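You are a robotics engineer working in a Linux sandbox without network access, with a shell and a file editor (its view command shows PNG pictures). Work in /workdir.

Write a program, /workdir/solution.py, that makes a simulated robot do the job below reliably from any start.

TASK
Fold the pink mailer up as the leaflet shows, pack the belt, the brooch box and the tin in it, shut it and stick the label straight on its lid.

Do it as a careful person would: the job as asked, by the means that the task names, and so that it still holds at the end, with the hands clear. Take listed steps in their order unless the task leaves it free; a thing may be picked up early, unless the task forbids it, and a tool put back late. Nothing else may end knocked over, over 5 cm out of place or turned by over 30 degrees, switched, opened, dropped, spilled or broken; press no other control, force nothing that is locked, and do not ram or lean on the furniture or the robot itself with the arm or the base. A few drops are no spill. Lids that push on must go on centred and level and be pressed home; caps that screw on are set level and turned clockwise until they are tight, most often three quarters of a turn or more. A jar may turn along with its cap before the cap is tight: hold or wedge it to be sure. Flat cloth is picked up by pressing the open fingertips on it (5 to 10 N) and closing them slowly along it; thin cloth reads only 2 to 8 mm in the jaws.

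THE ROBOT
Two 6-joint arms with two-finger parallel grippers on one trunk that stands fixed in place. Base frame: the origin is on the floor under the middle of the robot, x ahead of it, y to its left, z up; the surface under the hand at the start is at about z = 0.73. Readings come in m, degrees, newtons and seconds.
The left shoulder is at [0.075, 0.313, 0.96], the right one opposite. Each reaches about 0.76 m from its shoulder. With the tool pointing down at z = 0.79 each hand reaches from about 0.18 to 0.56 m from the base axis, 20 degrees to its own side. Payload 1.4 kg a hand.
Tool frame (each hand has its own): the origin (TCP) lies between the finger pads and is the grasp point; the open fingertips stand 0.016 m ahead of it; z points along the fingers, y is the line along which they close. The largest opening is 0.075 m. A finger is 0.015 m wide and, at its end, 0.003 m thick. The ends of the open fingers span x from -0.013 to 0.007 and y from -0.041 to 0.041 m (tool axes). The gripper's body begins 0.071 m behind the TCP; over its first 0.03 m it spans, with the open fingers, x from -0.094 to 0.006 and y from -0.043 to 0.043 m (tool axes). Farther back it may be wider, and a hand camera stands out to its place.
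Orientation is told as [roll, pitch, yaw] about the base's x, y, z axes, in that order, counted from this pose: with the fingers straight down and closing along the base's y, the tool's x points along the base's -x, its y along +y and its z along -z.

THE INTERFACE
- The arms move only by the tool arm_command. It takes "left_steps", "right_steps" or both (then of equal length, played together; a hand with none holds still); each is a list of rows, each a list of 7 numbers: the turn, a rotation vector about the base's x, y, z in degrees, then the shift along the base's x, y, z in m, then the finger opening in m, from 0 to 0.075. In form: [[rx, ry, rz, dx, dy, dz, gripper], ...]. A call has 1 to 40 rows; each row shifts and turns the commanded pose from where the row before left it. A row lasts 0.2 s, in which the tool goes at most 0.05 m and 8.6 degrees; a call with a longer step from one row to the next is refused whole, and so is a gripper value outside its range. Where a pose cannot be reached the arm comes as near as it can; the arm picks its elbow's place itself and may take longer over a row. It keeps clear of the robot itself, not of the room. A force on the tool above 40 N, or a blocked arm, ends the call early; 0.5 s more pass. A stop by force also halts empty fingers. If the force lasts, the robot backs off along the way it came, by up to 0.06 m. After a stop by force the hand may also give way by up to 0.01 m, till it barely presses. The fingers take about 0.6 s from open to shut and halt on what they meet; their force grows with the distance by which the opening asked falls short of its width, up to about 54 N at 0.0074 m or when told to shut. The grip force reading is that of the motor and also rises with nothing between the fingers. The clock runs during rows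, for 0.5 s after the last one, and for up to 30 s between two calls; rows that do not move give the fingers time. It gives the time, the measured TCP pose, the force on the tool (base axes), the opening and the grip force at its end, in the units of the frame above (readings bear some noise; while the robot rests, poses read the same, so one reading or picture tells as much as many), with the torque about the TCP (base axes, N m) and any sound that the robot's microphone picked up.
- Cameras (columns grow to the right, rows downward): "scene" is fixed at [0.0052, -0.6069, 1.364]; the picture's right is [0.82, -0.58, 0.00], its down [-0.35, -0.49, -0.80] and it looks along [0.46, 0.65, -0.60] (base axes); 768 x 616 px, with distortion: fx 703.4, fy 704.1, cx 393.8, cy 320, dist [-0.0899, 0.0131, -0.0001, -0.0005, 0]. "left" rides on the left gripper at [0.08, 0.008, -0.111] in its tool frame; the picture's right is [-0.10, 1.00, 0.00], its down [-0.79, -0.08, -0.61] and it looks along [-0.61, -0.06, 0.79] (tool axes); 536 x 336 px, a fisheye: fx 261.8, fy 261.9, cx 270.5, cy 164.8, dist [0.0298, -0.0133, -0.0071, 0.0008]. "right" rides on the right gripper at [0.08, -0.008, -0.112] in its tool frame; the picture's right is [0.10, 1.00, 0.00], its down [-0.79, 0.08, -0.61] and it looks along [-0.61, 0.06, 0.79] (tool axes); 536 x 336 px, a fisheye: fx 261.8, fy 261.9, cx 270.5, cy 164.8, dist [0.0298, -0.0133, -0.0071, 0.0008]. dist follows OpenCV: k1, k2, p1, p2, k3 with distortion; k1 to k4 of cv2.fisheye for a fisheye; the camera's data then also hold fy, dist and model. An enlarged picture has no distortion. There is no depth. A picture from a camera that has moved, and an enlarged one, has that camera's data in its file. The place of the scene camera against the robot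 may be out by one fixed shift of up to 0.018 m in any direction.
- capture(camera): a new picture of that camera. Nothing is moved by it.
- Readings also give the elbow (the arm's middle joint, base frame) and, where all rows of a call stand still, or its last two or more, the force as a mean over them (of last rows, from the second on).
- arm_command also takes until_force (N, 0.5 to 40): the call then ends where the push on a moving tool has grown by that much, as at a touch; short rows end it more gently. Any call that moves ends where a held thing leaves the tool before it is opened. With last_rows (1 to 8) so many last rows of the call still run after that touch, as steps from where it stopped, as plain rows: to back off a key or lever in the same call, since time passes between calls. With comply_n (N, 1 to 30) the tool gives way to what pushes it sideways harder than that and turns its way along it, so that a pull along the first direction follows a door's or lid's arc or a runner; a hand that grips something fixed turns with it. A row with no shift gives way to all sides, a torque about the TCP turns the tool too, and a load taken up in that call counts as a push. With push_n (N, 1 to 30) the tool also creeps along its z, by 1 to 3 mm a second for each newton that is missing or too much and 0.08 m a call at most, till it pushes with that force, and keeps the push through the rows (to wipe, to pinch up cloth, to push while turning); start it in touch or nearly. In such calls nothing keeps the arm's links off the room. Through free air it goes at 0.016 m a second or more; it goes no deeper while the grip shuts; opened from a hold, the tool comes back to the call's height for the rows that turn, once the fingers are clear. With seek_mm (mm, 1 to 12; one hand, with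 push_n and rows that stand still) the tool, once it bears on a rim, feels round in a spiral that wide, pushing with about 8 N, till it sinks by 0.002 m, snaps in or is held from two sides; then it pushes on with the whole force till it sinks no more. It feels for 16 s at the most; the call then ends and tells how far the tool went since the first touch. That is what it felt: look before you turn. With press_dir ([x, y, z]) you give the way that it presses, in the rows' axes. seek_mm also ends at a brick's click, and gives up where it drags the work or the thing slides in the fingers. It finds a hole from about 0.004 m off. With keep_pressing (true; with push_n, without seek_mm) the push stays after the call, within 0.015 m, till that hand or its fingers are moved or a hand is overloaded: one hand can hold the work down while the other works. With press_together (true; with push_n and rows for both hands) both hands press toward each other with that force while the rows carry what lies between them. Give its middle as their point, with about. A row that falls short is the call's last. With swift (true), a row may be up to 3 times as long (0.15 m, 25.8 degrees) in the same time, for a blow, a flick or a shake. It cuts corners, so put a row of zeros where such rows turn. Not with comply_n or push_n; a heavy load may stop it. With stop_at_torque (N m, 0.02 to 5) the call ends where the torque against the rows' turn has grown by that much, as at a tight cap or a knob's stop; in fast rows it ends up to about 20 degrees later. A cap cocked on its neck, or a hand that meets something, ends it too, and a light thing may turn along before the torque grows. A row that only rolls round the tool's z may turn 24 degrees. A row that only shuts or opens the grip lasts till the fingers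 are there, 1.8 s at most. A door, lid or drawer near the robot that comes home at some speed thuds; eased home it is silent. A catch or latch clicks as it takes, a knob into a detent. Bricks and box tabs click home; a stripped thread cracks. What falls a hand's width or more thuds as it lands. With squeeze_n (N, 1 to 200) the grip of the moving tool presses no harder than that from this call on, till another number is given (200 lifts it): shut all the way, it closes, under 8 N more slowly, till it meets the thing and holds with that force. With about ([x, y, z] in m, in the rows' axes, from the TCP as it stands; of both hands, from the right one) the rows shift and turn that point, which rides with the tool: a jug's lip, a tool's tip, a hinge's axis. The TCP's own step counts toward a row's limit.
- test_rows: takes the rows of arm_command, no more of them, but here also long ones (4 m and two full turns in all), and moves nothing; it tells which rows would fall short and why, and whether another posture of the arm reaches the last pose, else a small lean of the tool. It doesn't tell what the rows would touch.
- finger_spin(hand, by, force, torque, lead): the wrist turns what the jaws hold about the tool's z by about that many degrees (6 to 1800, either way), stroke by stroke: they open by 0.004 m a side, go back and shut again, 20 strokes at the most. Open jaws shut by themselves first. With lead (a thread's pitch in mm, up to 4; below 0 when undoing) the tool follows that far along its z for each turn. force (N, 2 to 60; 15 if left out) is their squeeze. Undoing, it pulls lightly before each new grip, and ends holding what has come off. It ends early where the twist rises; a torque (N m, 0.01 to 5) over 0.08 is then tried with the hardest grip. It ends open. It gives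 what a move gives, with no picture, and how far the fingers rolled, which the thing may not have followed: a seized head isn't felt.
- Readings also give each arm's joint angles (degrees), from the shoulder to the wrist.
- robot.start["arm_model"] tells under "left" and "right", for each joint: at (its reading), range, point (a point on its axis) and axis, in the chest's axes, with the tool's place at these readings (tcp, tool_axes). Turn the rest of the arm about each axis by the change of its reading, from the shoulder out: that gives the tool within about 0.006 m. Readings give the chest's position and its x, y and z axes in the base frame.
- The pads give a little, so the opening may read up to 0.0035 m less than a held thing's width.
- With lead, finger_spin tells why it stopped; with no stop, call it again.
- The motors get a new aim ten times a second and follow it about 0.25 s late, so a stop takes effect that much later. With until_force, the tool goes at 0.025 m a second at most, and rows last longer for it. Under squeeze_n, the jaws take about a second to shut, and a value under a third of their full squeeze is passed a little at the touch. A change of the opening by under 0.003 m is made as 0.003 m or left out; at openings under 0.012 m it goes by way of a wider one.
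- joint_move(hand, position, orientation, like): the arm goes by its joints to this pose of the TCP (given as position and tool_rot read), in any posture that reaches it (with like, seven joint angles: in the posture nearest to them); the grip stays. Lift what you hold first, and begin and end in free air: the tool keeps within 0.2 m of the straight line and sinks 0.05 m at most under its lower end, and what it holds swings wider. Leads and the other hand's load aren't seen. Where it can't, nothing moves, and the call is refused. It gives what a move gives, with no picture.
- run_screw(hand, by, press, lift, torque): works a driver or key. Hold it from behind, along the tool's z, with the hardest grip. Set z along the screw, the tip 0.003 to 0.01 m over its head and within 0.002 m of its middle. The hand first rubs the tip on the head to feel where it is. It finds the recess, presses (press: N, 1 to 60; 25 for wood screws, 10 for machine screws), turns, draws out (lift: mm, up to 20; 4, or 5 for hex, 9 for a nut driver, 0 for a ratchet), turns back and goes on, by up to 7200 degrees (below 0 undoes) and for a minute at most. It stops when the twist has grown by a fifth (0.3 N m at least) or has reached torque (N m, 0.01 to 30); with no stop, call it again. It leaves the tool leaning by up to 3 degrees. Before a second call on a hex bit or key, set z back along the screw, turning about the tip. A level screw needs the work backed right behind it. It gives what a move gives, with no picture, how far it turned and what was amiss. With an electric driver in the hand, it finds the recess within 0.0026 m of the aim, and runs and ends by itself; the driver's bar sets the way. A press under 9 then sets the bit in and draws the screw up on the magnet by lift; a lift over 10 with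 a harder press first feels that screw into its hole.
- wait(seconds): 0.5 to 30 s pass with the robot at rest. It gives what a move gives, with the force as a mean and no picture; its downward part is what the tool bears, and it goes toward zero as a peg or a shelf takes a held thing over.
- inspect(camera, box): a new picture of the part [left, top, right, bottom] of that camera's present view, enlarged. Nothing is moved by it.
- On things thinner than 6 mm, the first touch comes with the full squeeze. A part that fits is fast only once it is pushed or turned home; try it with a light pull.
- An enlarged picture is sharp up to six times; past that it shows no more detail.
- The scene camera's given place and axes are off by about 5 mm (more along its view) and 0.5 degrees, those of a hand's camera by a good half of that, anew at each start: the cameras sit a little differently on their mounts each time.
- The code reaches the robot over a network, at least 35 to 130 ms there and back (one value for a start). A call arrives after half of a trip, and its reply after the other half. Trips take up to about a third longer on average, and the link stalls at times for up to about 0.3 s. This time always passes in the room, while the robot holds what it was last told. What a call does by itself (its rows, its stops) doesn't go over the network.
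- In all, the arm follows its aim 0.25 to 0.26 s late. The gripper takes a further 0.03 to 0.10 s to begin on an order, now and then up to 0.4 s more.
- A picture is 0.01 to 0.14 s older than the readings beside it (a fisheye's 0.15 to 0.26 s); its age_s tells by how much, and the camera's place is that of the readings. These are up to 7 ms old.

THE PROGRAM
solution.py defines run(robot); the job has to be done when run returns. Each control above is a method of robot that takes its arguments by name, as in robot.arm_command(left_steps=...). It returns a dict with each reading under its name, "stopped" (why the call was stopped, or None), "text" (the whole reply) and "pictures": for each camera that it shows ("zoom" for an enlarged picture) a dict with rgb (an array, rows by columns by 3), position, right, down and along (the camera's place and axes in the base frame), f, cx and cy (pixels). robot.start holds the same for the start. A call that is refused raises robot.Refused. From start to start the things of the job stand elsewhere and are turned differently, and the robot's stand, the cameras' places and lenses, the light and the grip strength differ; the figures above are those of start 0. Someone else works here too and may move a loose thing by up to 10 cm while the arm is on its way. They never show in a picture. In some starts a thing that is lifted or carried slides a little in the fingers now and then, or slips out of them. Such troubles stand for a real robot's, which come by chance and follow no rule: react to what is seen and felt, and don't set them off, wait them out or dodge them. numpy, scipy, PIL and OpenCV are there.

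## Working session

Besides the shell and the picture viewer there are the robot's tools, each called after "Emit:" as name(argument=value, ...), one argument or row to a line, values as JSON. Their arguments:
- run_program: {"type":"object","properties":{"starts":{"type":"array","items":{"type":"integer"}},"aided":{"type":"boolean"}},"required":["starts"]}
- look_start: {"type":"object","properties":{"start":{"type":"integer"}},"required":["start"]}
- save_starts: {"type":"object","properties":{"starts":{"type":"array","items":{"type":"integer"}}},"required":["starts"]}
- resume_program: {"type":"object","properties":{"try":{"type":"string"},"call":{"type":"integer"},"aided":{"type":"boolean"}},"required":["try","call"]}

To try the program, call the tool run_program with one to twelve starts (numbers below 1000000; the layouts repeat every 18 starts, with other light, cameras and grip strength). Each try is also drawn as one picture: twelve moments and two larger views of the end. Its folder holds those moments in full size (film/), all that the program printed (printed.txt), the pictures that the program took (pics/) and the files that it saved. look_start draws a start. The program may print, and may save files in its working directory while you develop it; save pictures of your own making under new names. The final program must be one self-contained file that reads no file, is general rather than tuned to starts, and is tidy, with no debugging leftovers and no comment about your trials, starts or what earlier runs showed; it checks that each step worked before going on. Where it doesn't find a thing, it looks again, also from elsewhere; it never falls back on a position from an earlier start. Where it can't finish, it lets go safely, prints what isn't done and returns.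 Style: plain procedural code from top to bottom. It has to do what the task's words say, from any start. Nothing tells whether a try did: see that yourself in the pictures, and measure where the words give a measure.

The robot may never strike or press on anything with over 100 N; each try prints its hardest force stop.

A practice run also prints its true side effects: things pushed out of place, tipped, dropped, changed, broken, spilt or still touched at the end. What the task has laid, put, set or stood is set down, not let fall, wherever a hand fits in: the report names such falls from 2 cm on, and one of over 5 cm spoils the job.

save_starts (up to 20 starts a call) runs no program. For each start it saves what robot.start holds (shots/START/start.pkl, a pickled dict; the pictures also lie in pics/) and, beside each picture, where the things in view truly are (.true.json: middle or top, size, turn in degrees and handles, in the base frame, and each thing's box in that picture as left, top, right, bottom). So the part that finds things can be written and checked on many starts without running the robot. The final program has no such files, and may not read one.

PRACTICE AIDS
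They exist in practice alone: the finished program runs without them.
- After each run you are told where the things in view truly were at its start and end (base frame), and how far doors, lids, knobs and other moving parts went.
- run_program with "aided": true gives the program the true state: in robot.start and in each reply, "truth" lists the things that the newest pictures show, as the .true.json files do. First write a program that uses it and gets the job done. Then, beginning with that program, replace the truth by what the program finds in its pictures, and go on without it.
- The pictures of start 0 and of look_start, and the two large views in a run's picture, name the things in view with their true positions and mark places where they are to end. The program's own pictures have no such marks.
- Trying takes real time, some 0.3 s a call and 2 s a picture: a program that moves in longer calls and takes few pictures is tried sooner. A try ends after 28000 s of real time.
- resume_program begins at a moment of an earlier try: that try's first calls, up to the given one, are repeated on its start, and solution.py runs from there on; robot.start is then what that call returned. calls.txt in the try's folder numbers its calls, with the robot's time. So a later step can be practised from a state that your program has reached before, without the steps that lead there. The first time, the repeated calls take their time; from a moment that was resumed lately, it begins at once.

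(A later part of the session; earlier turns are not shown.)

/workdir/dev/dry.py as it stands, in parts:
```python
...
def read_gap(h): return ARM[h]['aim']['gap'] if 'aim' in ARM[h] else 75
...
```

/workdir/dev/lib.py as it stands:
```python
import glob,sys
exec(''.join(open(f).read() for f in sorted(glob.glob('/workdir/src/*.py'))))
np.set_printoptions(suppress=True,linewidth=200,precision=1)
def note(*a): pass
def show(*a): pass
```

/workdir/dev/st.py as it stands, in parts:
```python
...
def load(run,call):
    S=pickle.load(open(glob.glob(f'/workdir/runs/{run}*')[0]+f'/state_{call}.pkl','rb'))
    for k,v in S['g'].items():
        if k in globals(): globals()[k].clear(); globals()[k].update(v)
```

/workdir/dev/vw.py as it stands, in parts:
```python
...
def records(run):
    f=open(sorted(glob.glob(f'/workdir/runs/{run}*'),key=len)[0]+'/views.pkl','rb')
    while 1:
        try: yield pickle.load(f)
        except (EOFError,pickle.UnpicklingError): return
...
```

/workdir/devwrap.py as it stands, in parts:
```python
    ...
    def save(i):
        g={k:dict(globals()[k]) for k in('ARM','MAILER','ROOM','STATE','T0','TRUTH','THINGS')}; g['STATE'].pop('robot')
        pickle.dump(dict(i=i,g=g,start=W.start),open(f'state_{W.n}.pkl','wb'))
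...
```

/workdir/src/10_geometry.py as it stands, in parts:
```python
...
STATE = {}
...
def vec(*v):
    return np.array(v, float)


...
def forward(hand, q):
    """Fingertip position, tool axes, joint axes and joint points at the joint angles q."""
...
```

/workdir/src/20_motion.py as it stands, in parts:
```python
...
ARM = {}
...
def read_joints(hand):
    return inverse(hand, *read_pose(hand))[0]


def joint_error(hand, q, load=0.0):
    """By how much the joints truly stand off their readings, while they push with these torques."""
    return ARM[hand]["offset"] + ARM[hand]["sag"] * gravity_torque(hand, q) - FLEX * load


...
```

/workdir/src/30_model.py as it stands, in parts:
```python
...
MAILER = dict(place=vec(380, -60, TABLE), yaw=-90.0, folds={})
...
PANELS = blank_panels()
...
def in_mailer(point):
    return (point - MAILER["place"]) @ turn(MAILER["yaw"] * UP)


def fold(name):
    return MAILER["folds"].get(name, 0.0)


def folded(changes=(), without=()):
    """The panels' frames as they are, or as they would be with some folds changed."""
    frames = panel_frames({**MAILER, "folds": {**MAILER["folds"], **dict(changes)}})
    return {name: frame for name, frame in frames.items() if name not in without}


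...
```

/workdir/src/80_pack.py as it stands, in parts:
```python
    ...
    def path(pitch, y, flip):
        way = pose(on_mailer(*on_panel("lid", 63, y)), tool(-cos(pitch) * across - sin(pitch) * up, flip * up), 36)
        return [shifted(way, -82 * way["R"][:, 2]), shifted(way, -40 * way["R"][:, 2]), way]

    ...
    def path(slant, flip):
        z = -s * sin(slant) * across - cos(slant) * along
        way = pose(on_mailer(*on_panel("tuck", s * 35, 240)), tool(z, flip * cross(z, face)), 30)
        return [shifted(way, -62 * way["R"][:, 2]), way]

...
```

```bash
cd /workdir; for s in 41 42 43 44 47 48 50 56 57; do echo "== $s"; grep -n "" /dev/null; awk '/10 do_lid/{f=1} /11 do_label/{f=0} f' runs/083_start$s/log.txt | grep -E "^[0-9]+ (lid|place|STOP|trouble)" | sed -E 's/M\[/ M[/; s/ (bw|fw|llw|lwt|rfe|riw|rlw|row|rwt|lbe|lfe|liw|low|rbe)=[-0-9]+//g' | cut -c1-130 | head -11; done; grep -n "def closeup" -A12 dev/devlib.py
```

```text
== 41
1487 place 74.9 [373.7  16.4 730.8] -75.8 0
1500 lid 43.1 r aim [ -0.   39.2 165.2] is [  2.9  35.  159.4]  M[376  16 731] -76 t0 l=4 t=102
1503 lid 34.2 r aim [  0.   35.8 145.1] is [  1.7  33.7 140.9]  M[376  16 731] -76 t0 l=4 t=130
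1506 lid 33.6 r aim [ -0.   11.  134.5] is [  1.1   9.5 131.9]  M[374  16 731] -76 t0 l=20 t=130
1509 lid 37.8 r aim [  0.  -10.5 114.3] is [ -0.2  -7.  118.2]  M[369  15 731] -76 t0 l=30 t=132
1512 lid 41.4 r aim [  0.  -22.2  90.8] is [ -1.9 -17.1  96.8]  M[370  16 731] -76 t0 l=46 t=132
1515 lid 44.8 r aim [ -0.  -22.2  74.1] is [ -3.8 -17.6  83.1]  M[370  16 731] -76 t0 l=57 t=132
1518 lid 46.2 r aim [  0.  -38.8  83.8] is [ -3.2 -25.2  92.9]  M[366  15 731] -77 t0 l=57 t=124
1521 lid 53.2 r aim [ -0. -44.  64.] is [ -5.9 -30.6  80.1]  M[367  17 731] -76 t0 l=71 t=111
1524 lid 53.8 r aim [ -0. -44.  64.] is [ -5.7 -31.8  77.7]  M[368  18 731] -76 t0 l=74 t=109
1562 lid 50.4 r aim [  0.  -30.9 103.5] is [  1.  -37.6  97.7]  M[364  18 731] -77 t0 l=64 t=105
== 42
1665 place 26.1 [358.5   1.4 730.2] -89.7 0
1682 lid 45.8 r aim [  0.   39.2 165.2] is [  1.8  34.  157.9]  M[352   4 731] -89 t0 l=5 t=102
1685 lid 33.8 r aim [  0.   35.8 145.1] is [  3.  30. 141.]  M[352   4 731] -89 t0 l=7 t=128
1688 lid 34.3 r aim [  0.   11.  134.5] is [  1.3   7.9 133. ]  M[352   4 731] -89 t0 l=21 t=126
1691 lid 39.3 r aim [  0.  -10.5 114.3] is [  1.2  -8.7 118.3]  M[351   5 731] -89 t0 l=34 t=124
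1694 lid 40.0 r aim [  0.  -22.2  90.8] is [  0.6 -22.3  93.2]  M[351   5 731] -89 t0 l=55 t=123
1697 lid 44.5 r aim [  0.  -22.2  74.1] is [  0.8 -23.8  74.9]  M[357   6 731] -89 t0 l=71 t=111
1700 lid 47.3 r aim [  0.  -38.8  83.8] is [  1.6 -33.1  82.6]  M[354   5 731] -89 t0 l=75 t=102
1703 lid 50.2 r aim [  0. -44.  64.] is [  0.8 -36.9  63.8]  M[354   5 731] -89 t0 l=91 t=88
1706 lid 50.2 r aim [  0. -44.  64.] is [  0.7 -36.2  63.8]  M[354   5 731] -89 t0 l=91 t=88
== 43
1523 place 45.9 [408.  -15.3 730.6] -90.0 0
1540 lid 45.9 r aim [  0.   36.6 164.5] is [  2.8  30.2 155.1]  M[405 -13 731] -89 t0 l=10 t=104
1543 lid 34.0 r aim [ -0.   33.7 144.4] is [  3.4  25.3 137.6]  M[405 -13 731] -89 t0 l=11 t=130
1546 lid 34.4 r aim [  0.   11.  134.5] is [  3.1   2.3 130.5]  M[399 -14 731] -89 t0 l=22 t=128
1549 lid 38.5 r aim [  0.  -10.5 114.3] is [  3.3 -15.2 115.8]  M[398 -14 731] -89 t0 l=36 t=125
1552 lid 39.2 r aim [  0.  -22.2  90.8] is [  1.4 -24.9  96.3]  M[398 -13 731] -90 t0 l=52 t=126
1555 lid 46.2 r aim [  0.  -22.2  74.1] is [ -0.1 -28.5  74.4]  M[404 -10 731] -89 t0 l=71 t=110
1558 lid 46.6 r aim [  0.  -38.8  83.8] is [ -0.  -37.6  83.4]  M[403 -11 731] -89 t0 l=75 t=102
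1561 lid 50.7 r aim [  0. -44.  64.] is [ -1.3 -41.8  64.6]  M[403 -11 731] -89 t0 l=91 t=89
1564 lid 50.3 r aim [  0. -44.  64.] is [ -1.6 -41.4  64.1]  M[403 -11 731] -89 t0 l=91 t=88
== 44
1583 place 135.0 [406.  -30.  730.4] -90.0 0
1638 place 97.6 [410.7 -27.4 730.4] -89.7 0
1647 lid 42.8 r aim [ -0.   39.2 165.2] is [  0.6  35.7 159.1]  M[403 -17 731] -88 t0 l=4 t=102
1650 lid 34.3 r aim [ -0.   35.8 145.1] is [  1.3  32.3 140.4]  M[403 -17 731] -88 t0 l=6 t=129
1653 lid 34.7 r aim [ -0.   11.  134.5] is [  0.8   9.2 131.3]  M[401 -18 731] -88 t0 l=21 t=128
1656 lid 36.4 r aim [ -0.  -10.5 114.3] is [  0.7  -8.3 117.1]  M[400 -18 731] -89 t0 l=34 t=127
1659 lid 40.8 r aim [  0.  -22.2  90.8] is [ -0.7 -18.3  96.5]  M[399 -17 731] -89 t0 l=50 t=127
1662 lid 45.6 r aim [  0.  -22.2  74.1] is [ -1.1 -20.5  74.9]  M[402 -16 731] -89 t0 l=68 t=122
1665 lid 48.3 r aim [ -0.  -38.8  83.8] is [ -0.6 -29.9  85.5]  M[396 -17 731] -90 t0 l=68 t=105
1668 lid 52.4 r aim [ -0. -44.  64.] is [ -2.4 -35.8  65.2]  M[396 -17 731] -90 t0 l=90 t=89
1671 lid 52.4 r aim [ -0. -44.  64.] is [ -2.1 -35.4  64.5]  M[396 -17 731] -90 t0 l=91 t=88
== 47
1484 place 41.9 [369.8 -28.7 730.4] -92.0 0
1501 lid 44.8 r aim [  0.   39.2 162. ] is [  1.1  33.8 152.5]  M[378 -30 731] -92 t0 l=3 t=109
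1504 lid 34.9 r aim [ -0.   35.9 142.7] is [  1.2  30.9 136.6]  M[378 -30 731] -92 t0 l=6 t=132
1507 lid 35.2 r aim [ -0.   11.6 132.9] is [  0.5   7.1 129.2]  M[374 -30 731] -92 t0 l=19 t=131
1510 lid 37.1 r aim [ -0.   -9.9 113.5] is [  0.6  -9.3 115.4]  M[373 -29 731] -92 t0 l=32 t=132
1513 lid 41.0 r aim [ -0.  -22.2  90.7] is [ -1.8 -19.1  95. ]  M[372 -29 731] -92 t0 l=46 t=134
1516 lid 44.8 r aim [ -0.  -22.2  74.1] is [ -3.2 -18.7  79.4]  M[373 -28 731] -92 t0 l=59 t=134
1519 lid 47.4 r aim [  0.  -38.8  83.8] is [ -4.1 -27.2  91.3]  M[366 -27 731] -92 t0 l=56 t=126
1522 lid 51.2 r aim [ -0. -44.  64.] is [ -6.4 -26.8  83.7]  M[367 -26 734] -92 t3 l=67 t=121
1525 lid 51.8 r aim [ -0. -44.  64.] is [ -7.4 -20.3  79.9]  M[369 -25 741] -93 t10 l=77 t=120
1569 lid 48.6 r aim [ -0.  -17.8 126.5] is [  1.2 -26.1 116.5]  M[361 -26 731] -92 t0 l=50 t=83
== 48
1572 place 508.3 [361.4 -29.9 730.7] -81.7 0
1587 lid 44.2 r aim [  0.   39.2 165.2] is [  1.2  37.  163. ]  M[371 -40 731] -83 t0 l=3 t=99
1590 lid 31.6 r aim [  0.   35.8 145.1] is [  1.3  31.7 143.4]  M[371 -40 731] -83 t0 l=5 t=130
1593 lid 35.4 r aim [  0.   11.  134.5] is [  0.9   9.3 133.4]  M[371 -40 731] -83 t0 l=19 t=126
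1596 lid 36.7 r aim [  0.  -10.5 114.3] is [  2.2  -6.2 119.2]  M[370 -40 731] -83 t0 l=33 t=128
1599 lid 40.8 r aim [  0.  -22.2  90.8] is [ -0.5 -16.9  98. ]  M[369 -40 731] -83 t0 l=47 t=129
1602 lid 45.2 r aim [  0.  -22.2  74.1] is [ -2.1 -19.7  77.5]  M[372 -39 731] -83 t0 l=65 t=125
1605 lid 48.6 r aim [  0.  -38.8  83.8] is [ -0.8 -28.1  88.7]  M[365 -39 731] -84 t0 l=64 t=112
1608 lid 52.4 r aim [  0. -44.  64.] is [ -2.4 -35.6  71.1]  M[365 -40 731] -84 t0 l=84 t=96
1611 lid 51.7 r aim [  0. -44.  64.] is [ -0.2 -36.3  64.2]  M[364 -40 731] -84 t0 l=91 t=88
== 50
1652 place 27.2 [362.6 -32.2 730.4] -91.9 0
1669 lid 44.6 r aim [ -0.   39.2 162. ] is [  0.4  37.5 161.3]  M[367 -26 731] -90 t0 l=3 t=96
1672 lid 35.0 r aim [  0.   35.9 142.7] is [  0.9  33.  143.7]  M[367 -26 731] -90 t0 l=5 t=124
1675 lid 35.3 r aim [ -0.   11.6 132.9] is [  0.3   8.  133.8]  M[367 -26 731] -91 t0 l=20 t=123
1678 lid 39.6 r aim [  0.   -9.9 113.5] is [  1.1 -10.2 117. ]  M[365 -26 731] -91 t0 l=34 t=124
1681 lid 41.3 r aim [  0.  -22.2  90.7] is [ -0.1 -19.5  92.7]  M[366 -26 731] -91 t0 l=52 t=126
1684 lid 44.9 r aim [  0.  -22.2  74.1] is [ -1.7 -20.5  77.1]  M[369 -25 731] -91 t0 l=66 t=122
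1687 lid 46.5 r aim [  0.  -38.8  83.8] is [ -1.5 -31.7  88.2]  M[362 -25 731] -92 t0 l=67 t=105
1690 lid 51.5 r aim [  0. -44.  64.] is [ -2.7 -37.9  67.9]  M[362 -25 731] -92 t0 l=87 t=92
1693 lid 51.5 r aim [  0. -44.  64.] is [ -0.8 -38.2  63.9]  M[362 -25 731] -92 t0 l=91 t=88
== 56
1751 place 175.6 [380.7   9.9 730.4] -77.3 0
1764 lid 44.1 r aim [  0.   39.2 165.2] is [  2.4  34.5 157. ]  M[382   8 731] -77 t0 l=8 t=96
1767 lid 33.5 r aim [ -0.   35.8 145.1] is [  2.6  28.5 136.6]  M[382   8 731] -77 t0 l=10 t=128
1770 lid 34.1 r aim [ -0.   11.  134.5] is [  0.7   6.4 128.6]  M[382   8 731] -77 t0 l=23 t=126
1773 lid 38.2 r aim [ -0.  -10.5 114.3] is [  0.7 -10.7 114.6]  M[381   8 731] -77 t0 l=36 t=122
1776 lid 39.4 r aim [  0.  -22.2  90.8] is [ -1.3 -22.2  93.1]  M[382   9 731] -78 t0 l=55 t=121
1779 lid 46.1 r aim [  0.  -22.2  74.1] is [ -2.4 -27.6  74.3]  M[386  12 731] -77 t0 l=71 t=104
1782 lid 46.1 r aim [ -0.  -38.8  83.8] is [  1.9 -36.1  78.6]  M[383  10 731] -78 t0 l=77 t=100
1785 lid 50.3 r aim [  0. -44.  64.] is [  0.2 -39.6  61.8]  M[383  10 731] -78 t0 l=91 t=88
1788 lid 50.2 r aim [  0. -44.  64.] is [  1.2 -39.4  61.7]  M[383  10 731] -78 t0 l=91 t=88
== 57
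1563 place 7.2 [386.1   1.3 730.9] -89.8 0
1580 lid 45.6 r aim [  0.   39.2 165.2] is [  0.3  38.4 165.8]  M[397  -8 731] -91 t0 l=2 t=94
1583 lid 33.8 r aim [  0.   35.8 145.1] is [  0.8  33.9 146.3]  M[397  -8 731] -91 t0 l=4 t=124
1586 lid 34.3 r aim [  0.   11.  134.5] is [ -0.5   8.6 134.8]  M[397  -8 731] -91 t0 l=21 t=124
1589 lid 36.8 r aim [  0.  -10.5 114.3] is [  0.5  -8.2 117.1]  M[395  -8 731] -91 t0 l=36 t=126
1592 lid 41.0 r aim [  0.  -22.2  90.8] is [ -0.5 -18.6  96. ]  M[396  -7 731] -91 t0 l=51 t=125
1595 lid 44.8 r aim [  0.  -22.2  74.1] is [ -1.9 -19.6  77.2]  M[401  -6 731] -91 t0 l=68 t=118
1598 lid 46.3 r aim [  0.  -38.8  83.8] is [ -0.9 -29.3  84.8]  M[400  -7 731] -91 t0 l=72 t=103
1601 lid 52.2 r aim [  0. -44.  64.] is [ -2.3 -34.9  65.5]  M[400  -7 731] -91 t0 l=90 t=90
1604 lid 52.1 r aim [  0. -44.  64.] is [ -1.7 -34.6  63.8]  M[400  -7 731] -91 t0 l=91 t=88
29:def closeup(half=260): return zoom(on_mailer(0,20,50),half)
30-def centre(name):
31-    if name not in TRUTH: return np.zeros(3)
32-    c=1000*vec(*TRUTH[name]['centre'])
33-    if not T0: m=TRUTH['pink mailer']; o=1000*vec(*m['centre']); T0.update(o=o,d=(MAILER['place']-o)*(1,1,0)+(MAILER['place'][2]-730)*UP,y=MAILER['yaw']-m['yaw']); note('frame',T0['d'],T0['y'])
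34-    return turn(T0['y']*UP)@(c-T0['o'])+T0['o']+T0['d']
35-def off_truth(name,t):
36-    n={'tray':'order tray'}.get(name,name)
37-    return 'no truth' if n not in TRUTH or 'foot' not in t else f"off {(t['foot']-centre(n))[:2]} {wrap(t['yaw']-TRUTH[n]['yaw']-T0['y'],90):.0f}"
38-def things(): note(*[f"{n}{in_mailer(centre(n)).round()} {TRUTH[n]['yaw']:.0f} t{TRUTH[n]['tilt']}" for n in GOODS if n in TRUTH])
39-def lab(tag=''):
40-    t=TRUTH.get('label')
41-    if not t: return note(tag,f'gap {read_gap("right"):.1f}')
```

```bash
cd /workdir; sed -n '1575,1610p' runs/083_start40/calls.txt | cut -c1-110; ls runs/083_start40/pics | sort -n | grep png | awk -F_ '$1>1540 && $1<1640' | tr '\n' ' '
```

```text
1575 1798.6 s test_rows
1576 1799.4 s arm_command
1577 1799.5 s test_rows
1578 1800.2 s arm_command
1579 1800.3 s test_rows
1580 1801.9 s arm_command
1581 1802.0 s inspect
1582 1802.1 s test_rows
1583 1803.7 s arm_command
1584 1803.7 s inspect
1585 1803.8 s test_rows
1586 1805.6 s arm_command
1587 1805.7 s inspect
1588 1805.9 s test_rows
1589 1808.4 s arm_command
1590 1808.5 s inspect
1591 1808.5 s test_rows
1592 1810.8 s arm_command
1593 1810.9 s inspect
1594 1811.0 s test_rows
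1595 1812.6 s arm_command
1596 1812.6 s inspect
1597 1812.7 s test_rows
1598 1814.7 s arm_command
1599 1814.8 s inspect
1600 1814.9 s test_rows
1601 1816.5 s arm_command
1602 1816.5 s inspect
1603 1816.6 s test_rows
1604 1818.0 s arm_command
1605 1818.0 s inspect
1606 1818.2 s test_rows
1607 1822.1 s arm_command
1608 1822.4 s test_rows
1609 1826.2 s arm_command
1610 1826.3 s test_rows
1546_right.png 1549_right.png 1552_right.png 1555_zoom.png 1597_zoom.png 1610_left.png 1613_left.png 1616_left.png 1622_right.png 1625_right.png 1628_right.png 1631_zoom.png 
```

```bash
cd /workdir; cat dev/st.py; cat dev/trace.py | head -30; sed -n 1,60p src/30_model.py; python3 - <<'E'
import pickle
r=pickle.load(open('/workdir/runs/083_start47/replies.pkl','rb'))
print(type(r),len(r))
x=r[1516] if isinstance(r,dict) else r[1515]
print({k:v for k,v in x.items() if k not in('text',)} if isinstance(x,dict) else x)
E
```

```text
import pickle,glob
exec(open('/workdir/dev/lib.py').read()); exec(open('/workdir/dev/explain.py').read())
def load(run,call):
    S=pickle.load(open(glob.glob(f'/workdir/runs/{run}*')[0]+f'/state_{call}.pkl','rb'))
    for k,v in S['g'].items():
        if k in globals(): globals()[k].clear(); globals()[k].update(v)
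# trace.py RUN START hand a b [state call] : measured pose (no flex) in the mailer's frame for each call
import sys,pickle,glob
exec(open('/workdir/dev/lib.py').read()); sys.path.insert(0,'/workdir/dev'); from vw import records
run=f'{sys.argv[1]}_start{sys.argv[2]}'; hs={'l':['left'],'r':['right'],'b':HANDS}[sys.argv[3]]; a,b=map(int,sys.argv[4:6])
r=[r for r in records(run) if r['n']<=b][-1]; ARM.update(r['ARM']); MAILER.update(r['MAILER'])
f=open(f'/workdir/runs/{run}/replies.pkl','rb')
while 1:
    try: n,k,kw,rep=pickle.load(f)
    except EOFError: break
    if a<=n<=b and k in('arm_command','wait'):
        STATE['reply']=rep; s=f"{n} {max([len(v) for v in kw.values() if isinstance(v,list)],default=0)}r sq{kw.get('squeeze_n','')}"
        for h in hs:
            q=read_joints(h); p,R=forward(h,q+joint_error(h,q))[:2]; z=R[:,2]@turn(MAILER['yaw']*UP)
            s+=f" | {in_mailer(p).round(1)} t{np.degrees(np.arccos(-z[2])):.0f} h{angle_of(z[0],z[1]):.0f} gap{read_gap(h):.1f} g{rep[h+'_grasp_force']:.0f} F{(vec(*rep[h+'_wrist_force'])@turn(MAILER['yaw']*UP)).round()}"
        print(s,rep.get('heard') or '',(rep['stopped'] or '')[:50])


# ---------------------------------------------------------------- the mailer as hinged panels

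CARD = 3.0
TABLE = 730.0
MAILER = dict(place=vec(380, -60, TABLE), yaw=-90.0, folds={})


def circle(x, y, radius, first, last, count):
    return [(x + radius * cos(a), y + radius * sin(a)) for a in np.linspace(first, last, count)]


def mirror(points, sx=1, sy=1):
    """Mirrored points, still anticlockwise."""
    return [(sx * x, sy * y) for x, y in points][::sx * sy]


def edge_samples(lines, step=4):
    """Points (x, y, dx, dy) about a step apart along the lines."""
    samples = []
    for line in lines:
        for a, b in zip(np.array(line[:-1], float), np.array(line[1:], float)):
            count = max(1, round(np.linalg.norm(b - a) / step))
            samples += [[*(a + (b - a) * (i + 0.5) / count), *unit(b - a)] for i in range(count)]
    return np.array(samples).reshape(-1, 4)


def blank_panels():
    """Each panel's parent, crease, outline and cut edges on the flat blank."""
    panels = {}

    def add(name, parent, crease, outline, cuts):
        panels[name] = dict(parent=parent, crease=vec(*crease, 0), outline=np.array(outline, float),
                            out=np.sign(vec(*crease, 0)), cuts=edge_samples(cuts), hull=ConvexHull(outline).equations,
                            rim=edge_samples([outline + outline[:1]] * ("wall top" not in name), 8))

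    slot = [(79.3, 16.8), (79.3, 39.5), (84.3, 39.5), (84.3, 16.8), (79.3, 16.8)]
    rim = [(-85, -114.7), *circle(0, -114.7, 11, 180, 0, 7), (85, -114.7)]
    tuck = [(72.5, 218.5), *circle(52, 253, 20.5, 0, 90, 5)]
    tuck += mirror(tuck, -1)
    ear = [(85, 57), (130.5, 57), (134.3, 61.5), (134.3, 96.8), (109.5, 111.2), (85, 112.4)]
    wing = [(77.5, 117.5), (85, 118.7), (96.7, 124.4), (109.5, 135.4), (120.3, 148.7), (128.6, 162), (128.6, 194),
            (77.5, 212.4)]
    outer = [(88, -55.3), (149.5, -55.3), (149.5, 55.3), (88, 55.3)]
    inner = [(156.5, -51), (214.5, -48.2), (214.5, 48.2), (156.5, 51)]
    add("base", None, (0, 0), [(-88, -54), (88, -54), (88, 54), (-88, 54)],
        [mirror(slot, sx, sy) for sx in (1, -1) for sy in (1, -1)])
    add("front wall", "base", (0, -54), [(-85, -54), *rim, (85, -54)], [rim])
    add("back wall", "base", (0, 54), [(85, 54), (85, 115), (-85, 115), (-85, 54)], [])
    add("lid", "back wall", (0, 115), [(77.5, 115), (77.5, 218.5), (-77.5, 218.5), (-77.5, 115)], [])
    add("tuck", "lid", (0, 218.5), tuck, [tuck])
    for side, s in SIDE.items():
        add(side + " front ear", "front wall", (85 * s, 0), mirror(ear, s, -1), [mirror(ear, s, -1)])
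        add(side + " back ear", "back wall", (85 * s, 0), mirror(ear, s), [mirror(ear, s)])
        add(side + " lid wing", "lid", (77.5 * s, 0), mirror(wing, s), [mirror(wing, s)])
        add(side + " outer wall", "base", (88 * s, 0), mirror(outer, s),
            [mirror([(95, -55.3), outer[1]], s, sy) for sy in (1, -1)])
        add(side + " wall top", side + " outer wall", (149.5 * s, 0),
            mirror([(149.5, -51), inner[0], inner[3], (149.5, 51)], s), [])
<class 'tuple'> 4Traceback (most recent call last):
  File "<stdin>", line 4, in <module>
IndexError: tuple index out of range
```

```bash
cd /workdir; sed -n 60,130p src/30_model.py; grep -n "def tstr" -A14 dev/devlib.py; for s in 40 47 42; do echo == $s; a=$(awk '/10 do_lid/{print $1; exit}' runs/083_start$s/log.txt); python3 dev/trace.py 083 $s r $((a+12)) $((a+42)); done
```

```text
            mirror([(149.5, -51), inner[0], inner[3], (149.5, 51)], s), [])
        add(side + " inner wall", side + " wall top", (156.5 * s, 0), mirror(inner, s),
            [mirror(inner[:2] + [(214.5, -39)], s, sy) for sy in (1, -1)] + [mirror([(214.5, -16), (214.5, 16)], s)])
    return panels


PANELS = blank_panels()
# Which points of the panels' rims lie on cut edges rather than on creases.
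IS_CUT = np.concatenate([np.linalg.norm(panel["rim"][:, None] * (1, 1, 5, 5) - np.vstack([panel["cuts"] * (1, 1, 5, 5), [0] * 4]), axis=2).min(1) < 3
                         for panel in PANELS.values()])


def panel_frames(mailer):
    """For each panel (R, t): a point of the flat blank's middle plane lies at R @ point + t."""
    frames = {"base": (turn(mailer["yaw"] * UP), mailer["place"] + CARD / 2 * UP)}
    for name, panel in PANELS.items():
        if panel["parent"]:
            R0, t0 = frames[panel["parent"]]
            R = turn(cross(panel["out"], UP) * mailer["folds"].get(name, 0))
            frames[name] = (R0 @ R, t0 + R0 @ (panel["crease"] - R @ panel["crease"]))
    return frames


def within(outline, points):
    a, b = outline, np.roll(outline, -1, 0)
    x, y = points[:, :1], points[:, 1:2]
    crossing = x < (b[:, 0] - a[:, 0]) * (y - a[:, 1]) / (b[:, 1] - a[:, 1] + 1e-9) + a[:, 0]
    return (((a[:, 1] > y) != (b[:, 1] > y)) & crossing).sum(1) % 2 == 1


def first_hit(frames, eye, points):
    """Where the rays from the eye first meet card: 1 at the points themselves, infinite if nowhere."""
    nearest = np.full(len(points), np.inf)
    for name, (R, t) in frames.items():
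        e, q = (eye - t) @ R, (points - t) @ R
        along = (np.sign(e[2]) * CARD / 2 - e[2]) / (q[:, 2] - e[2] + 1e-9)
        met = (along > 0) & within(PANELS[name]["outline"], e + along[:, None] * (q - e))
        nearest = np.where(met, np.minimum(along, nearest), nearest)
    return nearest


def on_mailer(*point):
    return MAILER["place"] + along_mailer(*point)


def along_mailer(*direction):
    return turn(MAILER["yaw"] * UP) @ vec(*direction)


def in_mailer(point):
    return (point - MAILER["place"]) @ turn(MAILER["yaw"] * UP)


def fold(name):
    return MAILER["folds"].get(name, 0.0)


def folded(changes=(), without=()):
    """The panels' frames as they are, or as they would be with some folds changed."""
    frames = panel_frames({**MAILER, "folds": {**MAILER["folds"], **dict(changes)}})
    return {name: frame for name, frame in frames.items() if name not in without}


def on_panel(name, x, y):
    """Where a point of the flat blank now is, in the mailer's frame."""
    R, t = folded()[name]
    return in_mailer(R @ vec(x, y, 0) + t)


def panel_axes(name, changes=()):
    """Where the flat blank's X, Y and Z now point on a panel, in the mailer's frame."""
11:def tstr():
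12-    n=max([t['n'] for t in TRUTH.values()],default=0); T={k:t for k,t in TRUTH.items() if t['n']>=n-1}; s=''
13-    if 'pink mailer' in T:
14-        m=T['pink mailer']; s+=f"M{np.round(1000*vec(*m['centre'])).astype(int)} {m['yaw']:.0f} t{m['tilt']} "
15-    return s+' '.join(f"{''.join(w[0] for w in k.split())}={t['now']:.0f}" for k,t in sorted(T.items()) if 'now' in t and abs(t['now'])>0.5)
16-def show(h,tag='',finger=0):
17-    p,R=true_pose(h); w=ARM[h]['aim']
18-    note(tag,h[0],'aim',in_mailer(w['p']+finger*w['gap']/2*w['R'][:,1]),'is',in_mailer(p+finger*read_gap(h)/2*R[:,1]),tstr())
19-DATA=open('views.pkl','wb')
20-def keep(kind,views,**more):
21-    pickle.dump(dict(kind=kind,n=WRAP.n,views=[{k:v for k,v in w.items() if k not in('pink','hidden','behind arms')} for w in views],truth=dict(TRUTH),T0=dict(T0),
22-        MAILER=pickle.loads(pickle.dumps(MAILER)),ARM={h:dict(ARM[h]) for h in HANDS},ROOM=dict(ROOM),THINGS=dict(THINGS),**more),DATA); DATA.flush()
23-def snap(*cams):
24-    keep('snap',[take(c) for c in cams])
25-def zoom(P,half):
== 40
1576 1r sq | [  0.8  44.2 180.2] t30 h-170 gap47.0 g0 F[-0. -0.  1.]  
1578 1r sq | [ -0.8  43.5 181.3] t30 h-170 gap47.0 g0 F[ 0. -3. -0.]  
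1580 5r sq | [  1.4  35.8 151.7] t30 h-166 gap44.0 g0 F[-1.  0.  3.]  
1583 5r sq | [  2.   30.6 134.4] t29 h-168 gap34.2 g0 F[-1.  0.  4.]  
1586 6r sq | [  1.3   8.1 126.8] t29 h172 gap34.4 g3 F[0. 3. 4.]  
1589 7r sq | [  0.8  -4.9 116.1] t35 h150 gap38.1 g1 F[1. 2. 3.]  
1592 6r sq | [ -0.6 -14.5  95.8] t42 h139 gap41.2 g2 F[2. 0. 4.]  
1595 5r sq | [ -2.5 -12.2  85.6] t44 h138 gap44.8 g3 F[ 1. -2.  7.]  
1598 7r sq | [ -1.4 -21.9  91.7] t31 h174 gap48.2 g2 F[1. 0. 4.]  
1601 5r sq | [ -2.6 -29.7  76.1] t32 h175 gap53.2 g5 F[ 2. -1.  9.]  
1604 4r sq | [ -1.2 -31.9  71.9] t31 h175 gap53.8 g9 F[ 2. -3. 14.]  
== 47
1496 1r sq | [ -0.2  42.8 176.9] t33 h-157 gap47.7 g0 F[-2.  1.  0.]  
1498 1r sq | [ -1.6  43.3 179.3] t33 h-157 gap47.7 g0 F[ 1. -1. -1.]  
1500 5r sq | [  1.1  34.7 151.2] t32 h-154 gap44.8 g0 F[0. 0. 1.]  
1503 5r sq | [  1.3  31.9 135.4] t32 h-157 gap34.9 g1 F[-2.  2.  3.]  
1506 6r sq | [  1.    6.5 127.6] t29 h-179 gap35.2 g2 F[-0.  2.  4.]  
1509 7r sq | [  0.9  -8.9 114.4] t33 h154 gap37.1 g2 F[-2.  3.  3.]  
1512 6r sq | [ -1.5 -18.7  93.9] t41 h139 gap41.0 g1 F[-0.  0.  5.]  
1515 5r sq | [ -2.9 -18.3  78.3] t42 h138 gap44.8 g1 F[-0. -1.  5.]  
1518 7r sq | [ -3.7 -26.7  90.3] t30 h175 gap47.4 g4 F[ 1. -2.  6.]  
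1521 5r sq | [ -6.1 -26.2  82.8] t31 h173 gap51.2 g6 F[ 3. -3. 14.]  
1524 4r sq | [ -5.7 -20.9  77.4] t31 h169 gap51.8 g9 F[ 3. -1. 15.]  
== 42
1677 1r sq | [ -1.6  46.7 186.3] t31 h-171 gap45.5 g0 F[-1.  0.  1.]  
1679 1r sq | [  0.7  43.5 183.6] t30 h-170 gap45.5 g0 F[-1.  3.  2.]  
1681 5r sq | [  2.5  35.4 156.5] t30 h-168 gap45.8 g1 F[-1. -0.  2.]  
1684 5r sq | [  3.6  31.5 139.6] t30 h-170 gap33.8 g0 F[ 0. -1.  3.]  
1687 6r sq | [  2.1   8.  131.2] t30 h170 gap34.3 g3 F[-1.  3.  4.]  
1690 7r sq | [  1.6  -7.6 117.1] t35 h151 gap39.3 g2 F[2. 1. 3.]  
1693 6r sq | [  0.8 -21.1  92.1] t41 h139 gap40.0 g2 F[ 1. -1.  5.]  
1696 5r sq | [  1.  -22.7  73.8] t41 h139 gap44.5 g3 F[-0. -1.  3.]  
1699 7r sq | [  1.8 -31.9  81.6] t30 h177 gap47.3 g0 F[ 1. -0.  2.]  
1702 5r sq | [  0.9 -35.6  62.8] t30 h177 gap50.2 g1 F[1. 1. 3.]  
1705 4r sq | [  2.3 -36.   61.3] t29 h176 gap50.2 g0 F[-1.  1.  9.]  
```

```bash
cd /workdir; cat > dev/side.py <<'E'
# side.py RUN START a b [RUN START a b ..]: side views (true mailer frame) with the right fingers, at calls with truth
import sys,pickle,glob
exec(open('/workdir/dev/lib.py').read()); sys.path.insert(0,'/workdir/dev'); from vw import records
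from PIL import Image,ImageDraw
rows=[]
A=sys.argv[1:]
for i in range(0,len(A),4):
    run=f'{A[i]}_start{A[i+1]}'; a,b=int(A[i+2]),int(A[i+3])
    r=[r for r in records(run) if r['n']<=a+15][-1]; ARM.update(r['ARM']); MAILER.update(r['MAILER']); T0=r['T0']
    f=open(f'/workdir/runs/{run}/replies.pkl','rb'); row=[]; first=None
    while 1:
        try: n,k,kw,rep=pickle.load(f)
        except EOFError: break
        if k in('arm_command','wait'): STATE['reply']=rep
        if a<=n<=b and k=='inspect' and rep.get('truth'):
            T={t['name']:t for t in rep['truth']} if isinstance(rep['truth'],list) else rep['truth']
            m=T['pink mailer']; c=1000*vec(*m['centre'])
            if first is None: first=(c,m['yaw'],MAILER['place'].copy(),MAILER['yaw'])
            MAILER['place']=first[2]+(c-first[0])*(1,1,0); MAILER['yaw']=first[3]+m['yaw']-first[1]
            for kk,t in T.items():
                if 'now' in t:
                    nm=[p for p in PANELS if p in kk]
                    if nm: MAILER['folds'][max(nm,key=len)]=t['now']
            im=Image.new('RGB',(260,330),'white'); d=ImageDraw.Draw(im)
            P=lambda p:(130+1.5*p[1],325-1.5*p[2])
            for name,(R,t) in folded().items():
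                if name in('base','front wall','back wall','lid','tuck','right lid wing'):
                    pts=[P(in_mailer(R@vec(x,y,0)+t)) for x,y in PANELS[name]['outline']]; d.line(pts+pts[:1],fill='red' if 'wing' not in name else 'pink',width=3 if 'wing' not in name else 1)
            q=read_joints('right'); p,R=forward('right',q+joint_error('right',q,0))[:2]; g=read_gap('right')
            for s in(1,-1):
                d.polygon([P(in_mailer(p+R@vec(0,s*(g/2+y),z))) for y,z in((0,0),(3,0),(12,-70),(0,-70))],fill='gray')
            d.text((2,2),f"{A[i+1]}:{n} l{fold('lid'):.0f} t{fold('tuck'):.0f} g{g:.0f}",fill='black'); row.append(np.array(im))
    rows.append(row)
w=max(map(len,rows)); Image.fromarray(np.vstack([np.hstack(r+[r[0]*0]*(w-len(r))) for r in rows])).save('/workdir/tmp/a.png')
E
python3 dev/side.py 083 40 1583 1603 083 47 1503 1523 083 42 1684 1704
```

```text
(no output)
```

View /workdir/tmp/a.png

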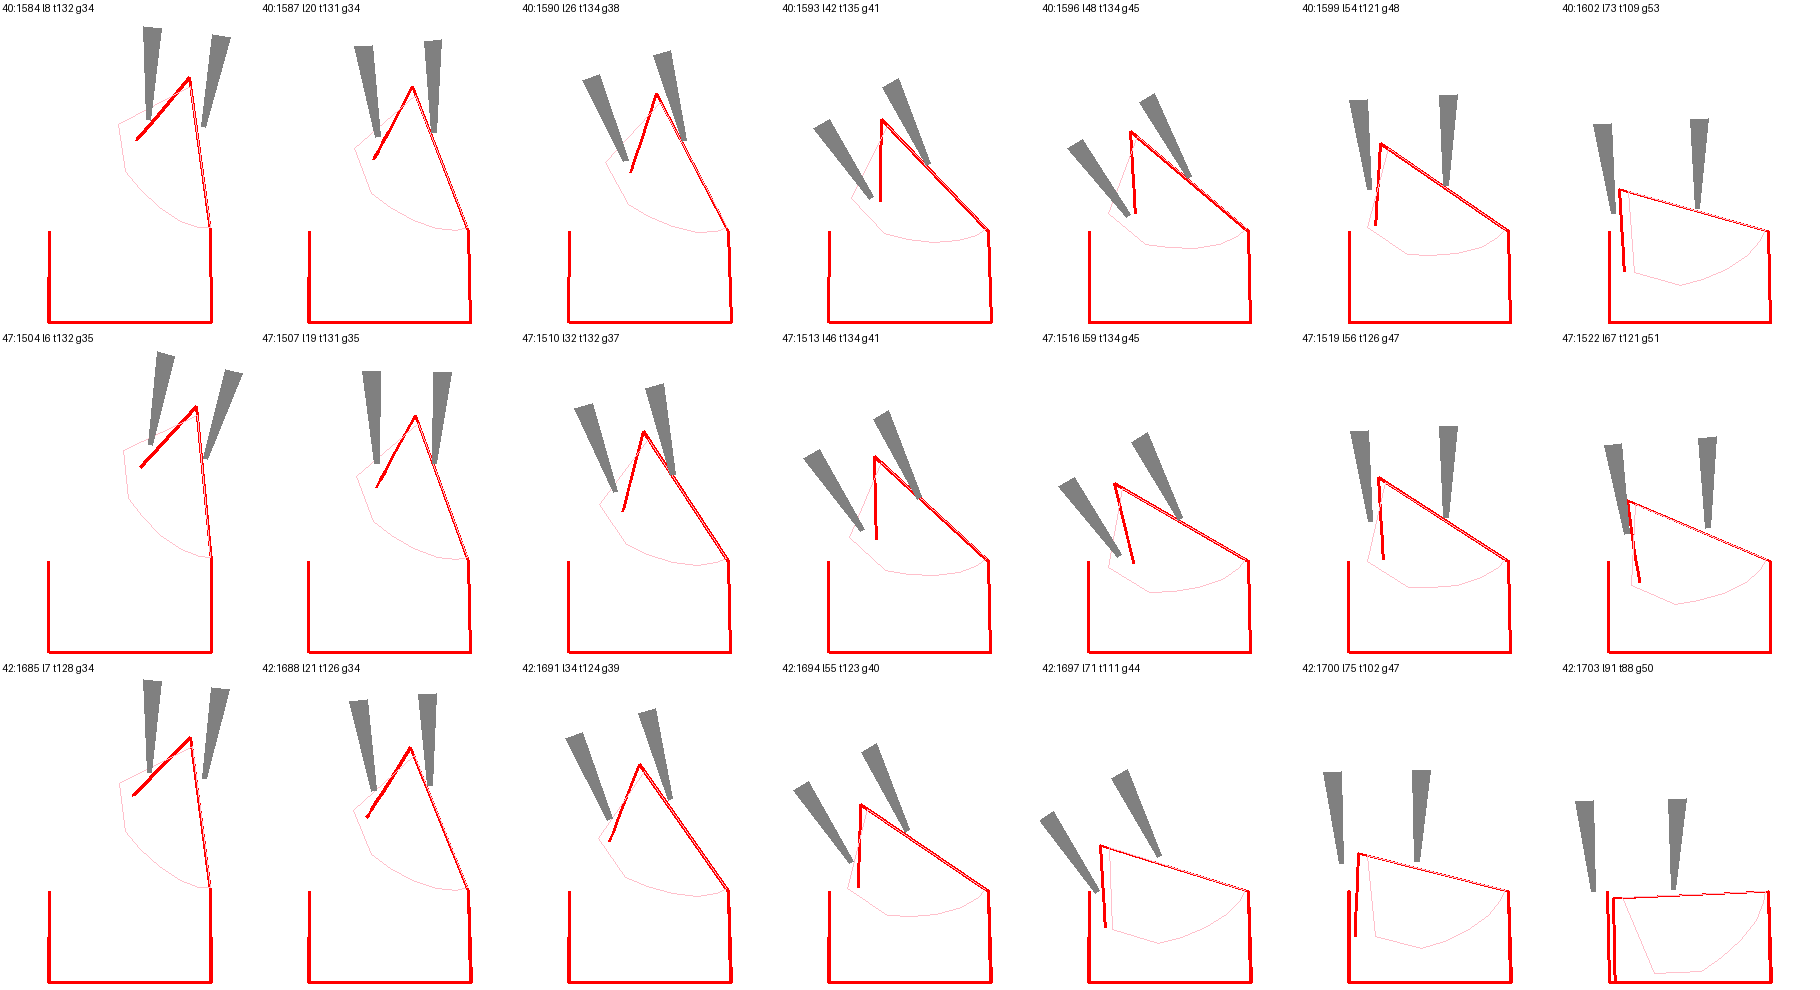

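```bash
cd /workdir; for s in 40 47 41; do awk '/10 do_lid/{f=1} /11 do_label/{f=0} f' runs/083_start$s/log.txt | grep -E "^[0-9]+ (lid|LOOK)" | sed -E 's/M\[/ M[/; s/ (bw|fw|llw|lwt|rfe|riw|rlw|row|rwt|lbe|lfe|liw|low|rbe)=[-0-9]+//g' | cut -c1-130 | sed -n 10,19p; echo; done; python3 dev/side.py 083 40 1650 1672 083 47 1566 1590; sed -n 175,275p src/30_model.py
```

```text
1632 LOOK 6 c=0.92 moved -2.8,-13.3,-2.5 l:44 t:77 | err -0.8,-0.8,-0.1 !lwt:90/82 !liw:90/98 |  M[367   5 731] -79 t0
1649 lid 49.3 r aim [  0.  -19.4 124.4] is [  1.4 -25.9 115.3]  M[368   5 731] -79 t0 l=49 t=82
1652 lid 37.5 r aim [  0.   -9.7 108.6] is [  2.3 -14.5 101.6]  M[383   7 731] -79 t0 l=58 t=90
1655 lid 40.6 r aim [ -0.  -22.2  90.7] is [  1.4 -23.3  86.2]  M[384   7 731] -79 t0 l=68 t=85
1658 lid 46.8 r aim [  0.  -22.2  74.1] is [  2.2 -25.5  68.3]  M[385   7 731] -79 t0 l=79 t=78
1661 lid 47.9 r aim [ -0.  -38.8  83.8] is [  1.6 -35.4  79.1]  M[378   6 731] -79 t0 l=78 t=78
1664 lid 50.7 r aim [ -0. -44.  64.] is [ -0.4 -38.1  67.8]  M[378   6 731] -79 t0 l=86 t=57
1667 lid 50.7 r aim [ -0. -44.  64.] is [ -0.4 -37.7  67.8]  M[378   6 731] -79 t0 l=86 t=52
1694 LOOK 6 c=0.94 moved 0.9,7.6,0.0 l:54 t:60 | err -0.4,-1.3,-0.1 !lwt:90/81 !liw:90/98 |  M[375   6 731] -79 t0
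1711 lid 47.9 r aim [ -0.  -28.2 109.6] is [  0.  -34.8 100.8]  M[376   6 731] -78 t0 l=58 t=80

1552 LOOK 6 c=0.97 moved -1.9,-18.9,0.3 l:42 t:78 | err -0.0,-0.9,-0.1 |  M[361 -26 731] -92 t0 t=79
1569 lid 48.6 r aim [ -0.  -17.8 126.5] is [  1.2 -26.1 116.5]  M[361 -26 731] -92 t0 l=50 t=83
1572 lid 37.1 r aim [ -0.   -8.5 110.5] is [  2.  -14.4 101.9]  M[380 -28 731] -92 t0 l=59 t=88
1575 lid 40.3 r aim [  0.  -22.2  90.7] is [ -0.4 -25.3  86.8]  M[380 -28 731] -92 t0 l=68 t=82
1578 lid 46.4 r aim [ -0.  -22.2  74.1] is [  0.2 -27.5  69.7]  M[381 -28 731] -92 t0 l=78 t=78
1581 lid 48.6 r aim [  0.  -38.8  83.8] is [ -0.8 -38.3  78.3]  M[375 -27 731] -93 t0 l=79 t=78
1584 lid 52.5 r aim [  0. -44.  64.] is [ -2.3 -41.5  69.3]  M[375 -27 731] -93 t0 l=85 t=61
1587 lid 52.5 r aim [  0. -44.  64.] is [ -2.5 -41.2  67.3]  M[375 -27 731] -93 t0 l=86 t=52
1614 LOOK 6 c=0.95 moved 0.1,10.9,-1.2 l:53 t:61 | err -0.5,-1.0,-0.3 |  M[372 -27 731] -93 t0 t=62
1631 lid 49.9 r aim [ -0.  -27.6 111. ] is [  2.4 -35.3 100.8]  M[372 -27 731] -93 t0 l=58 t=82

1551 LOOK 6 c=0.97 moved -4.3,-14.0,-1.9 l:66 t:97 | err -1.2,-2.2,-0.6 |  M[364  18 731] -77 t0
1562 lid 50.4 r aim [  0.  -30.9 103.5] is [  1.  -37.6  97.7]  M[364  18 731] -77 t0 l=64 t=105
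1565 lid 38.6 r aim [  0.  -17.9  90.9] is [  1.  -24.6  85.8]  M[367  18 731] -77 t0 l=66 t=105
1568 lid 44.8 r aim [  0.  -22.2  74.1] is [ -0.8 -25.9  72.1]  M[367  18 731] -77 t0 l=74 t=102
1571 lid 47.9 r aim [  0.  -38.8  83.8] is [ -1.1 -37.3  82.2]  M[360  18 731] -75 t0 l=75 t=101
1574 lid 51.0 r aim [  0. -44.  64.] is [ -3.1 -40.8  62.8]  M[360  18 731] -75 t0 l=91 t=88
1577 lid 51.0 r aim [  0. -44.  64.] is [ -3.5 -40.7  63. ]  M[360  18 731] -75 t0 l=91 t=88
1604 LOOK 6 c=0.97 moved 0.5,-1.9,2.1 l:91 t:83 | err 0.1,-0.2,-0.5 |  M[360  18 731] -75 t0

def hand_gaps(balls, others):
    squares = dot(balls, balls) + dot(others, others)[:, 0] - 2 * balls @ others.T
    return (np.sqrt(np.abs(squares)) - RADII).min(-1) - RADII


def card_gaps(balls, frames):
    least = balls[..., 2] - MAILER["place"][2]
    for name, (R, t) in frames.items():
        hull, local = PANELS[name]["hull"], (balls - t) @ R
        aside = np.maximum((local[..., :2] @ hull[:, :2].T + hull[:, 2]).max(-1), 0)
        least = np.minimum(least, np.hypot(aside, local[..., 2]) - CARD / 2)
    return least - RADII


def other(hand):
    return HANDS[1 - HANDS.index(hand)]


def room_gaps(hand, way, beside):
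    """For each ball, how far it keeps from the robot, the things about and the other hand's poses beside it."""
    order = as_commanded(hand, way)
    balls, told = arm_balls(hand, way), arm_balls(hand, order)
    gaps = [box_gaps(balls, BODY) - RADII, 1.5 * (box_gaps(told, BODY) - RADII - 15 - STATE["caution"])]
    for name, box in ROOM.items():
        gaps.append(box_gaps(balls, [box]) - RADII + (20 - CARD_ROOM) * (name in STATE["at work on"]))
    for theirs in beside:
        gaps += [hand_gaps(balls, arm_balls(other(hand), theirs)) + 0.8 * CARD_ROOM - 4,
                 hand_gaps(told, arm_balls(other(hand), as_commanded(other(hand), theirs))) - 4 - STATE["caution"]]
    return np.min(gaps, 0)


def crowding(hand, way, shapes, beside=None):
    """How short of room a pose is, or each of an array of them; infinite if it cannot be taken."""
    order = as_commanded(hand, way)
    joints = np.minimum(inverse(hand, way["p"], way["R"])[1], inverse(hand, order["p"], order["R"])[1])
    short = 20 - room_gaps(hand, way, [ARM[other(hand)]["aim"]] if beside is None else beside)
    balls = arm_balls(hand, way)
    for frames in shapes:
        short = np.maximum(short, CARD_ROOM - card_gaps(balls, frames))
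    short = np.maximum(np.concatenate([short, 24 - 2 * joints[..., None]], -1), 0)
    return np.where(short.max(-1) < 18, short.max(-1) ** 2 + 0.2 * (short ** 2).sum(-1), np.inf)


def stacked(ways):
    """Waypoints, or waypoints of arrays, as one waypoint of arrays."""
    return {key: np.array([way[key] for way in ways]) for key in ("p", "R", "gap", "force", "torque", "finger")}


def least_crowded(hand, paths, shapes=None, beside=None):
    """(cost, path) of the first of several paths with enough room, or else of the one with the most."""
    best = (np.inf, None)
    for path in paths:
        cost = crowding(hand, stacked(path), [folded()] if shapes is None else shapes, beside).max()
        if cost < best[0]:
            best = (cost, path)
        if cost < 40:
            break
    return best


def roomiest(hand, paths, shapes=None, beside=None):
    cost, path = least_crowded(hand, paths, shapes, beside)
    note("room", hand, cost)  #dev
    if path is None:
        raise Failed(f"there is no room for the {hand} hand to work")
    return path


def home(hand, gap=75.0):
    return pose(vec(250, -380 * SIDE[hand], 940), TOOL_DOWN, gap)


def clearance(hand, way, bulk=0.0):
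    """How far an arm keeps from everything, with a thing of some bulk at its fingertips."""
    gaps = np.minimum(card_gaps(arm_balls(hand, way), folded()), room_gaps(hand, way, [ARM[other(hand)]["aim"]]))
    return (gaps - bulk * (CARD_ROOM < 0)).min(-1)


def travel(hand, goal, rest=1, bulk=0.0):
    """Go through free air to a pose, by a detour if the straight way in the joints is not clear."""
    start = ARM[hand]["aim"]
    (first, _), (last, margin), (away, _) = (inverse(hand, w["p"], w["R"]) for w in (start, goal, home(hand)))
    if margin < 0:
        raise Failed(f"a place is out of the {hand} arm's reach")
    ends = [(w["p"], min(clearance(hand, w, bulk), 25) - 3) for w in (start, goal)]
    chance, limits = np.random.default_rng(0), (JOINT_LOW + 3, JOINT_HIGH - 3)
    for attempt in range(400):
        pull = min(0.3 + attempt / 16, 1)
        leads = [inverse(hand, w["p"] + pull * (chance.uniform(0, 70) * UP - chance.uniform(0, 90) * w["R"][:, 2]), w["R"])[0]
                 for w in (start, goal)]
        vias = [q + pull * chance.uniform(0, 1) * (away - q) * (1, 1, 1, 1, 1, chance.uniform(0, 1))
                + pull * chance.normal(0, 8, 6) for q in leads]
        vias = [leads[0], *vias, leads[1]] if attempt % 2 == 0 else leads
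        vias = [np.clip(q, *(np.clip(end + joint_error(hand, q), *limits) for end in limits)) for q in vias if attempt]
        corners = [first, *vias, last]
        joints = np.vstack([np.linspace(a, b, int(np.abs((b - a) / vec(4, 4, 4, 7, 7, 8)).max()) + 2)[1:]
                            for a, b in zip(corners[:-1], corners[1:])])
        p, R = forward(hand, joints)[:2]
        gain, enough = (0.15, 22) if attempt < 100 else (0.05, 22 - attempt / 35)
        needed = np.minimum(enough, np.minimum(*(c + gain * np.linalg.norm(p - end, axis=1) for end, c in ends)))
        needed -= max(0, attempt - 200) / 30
```

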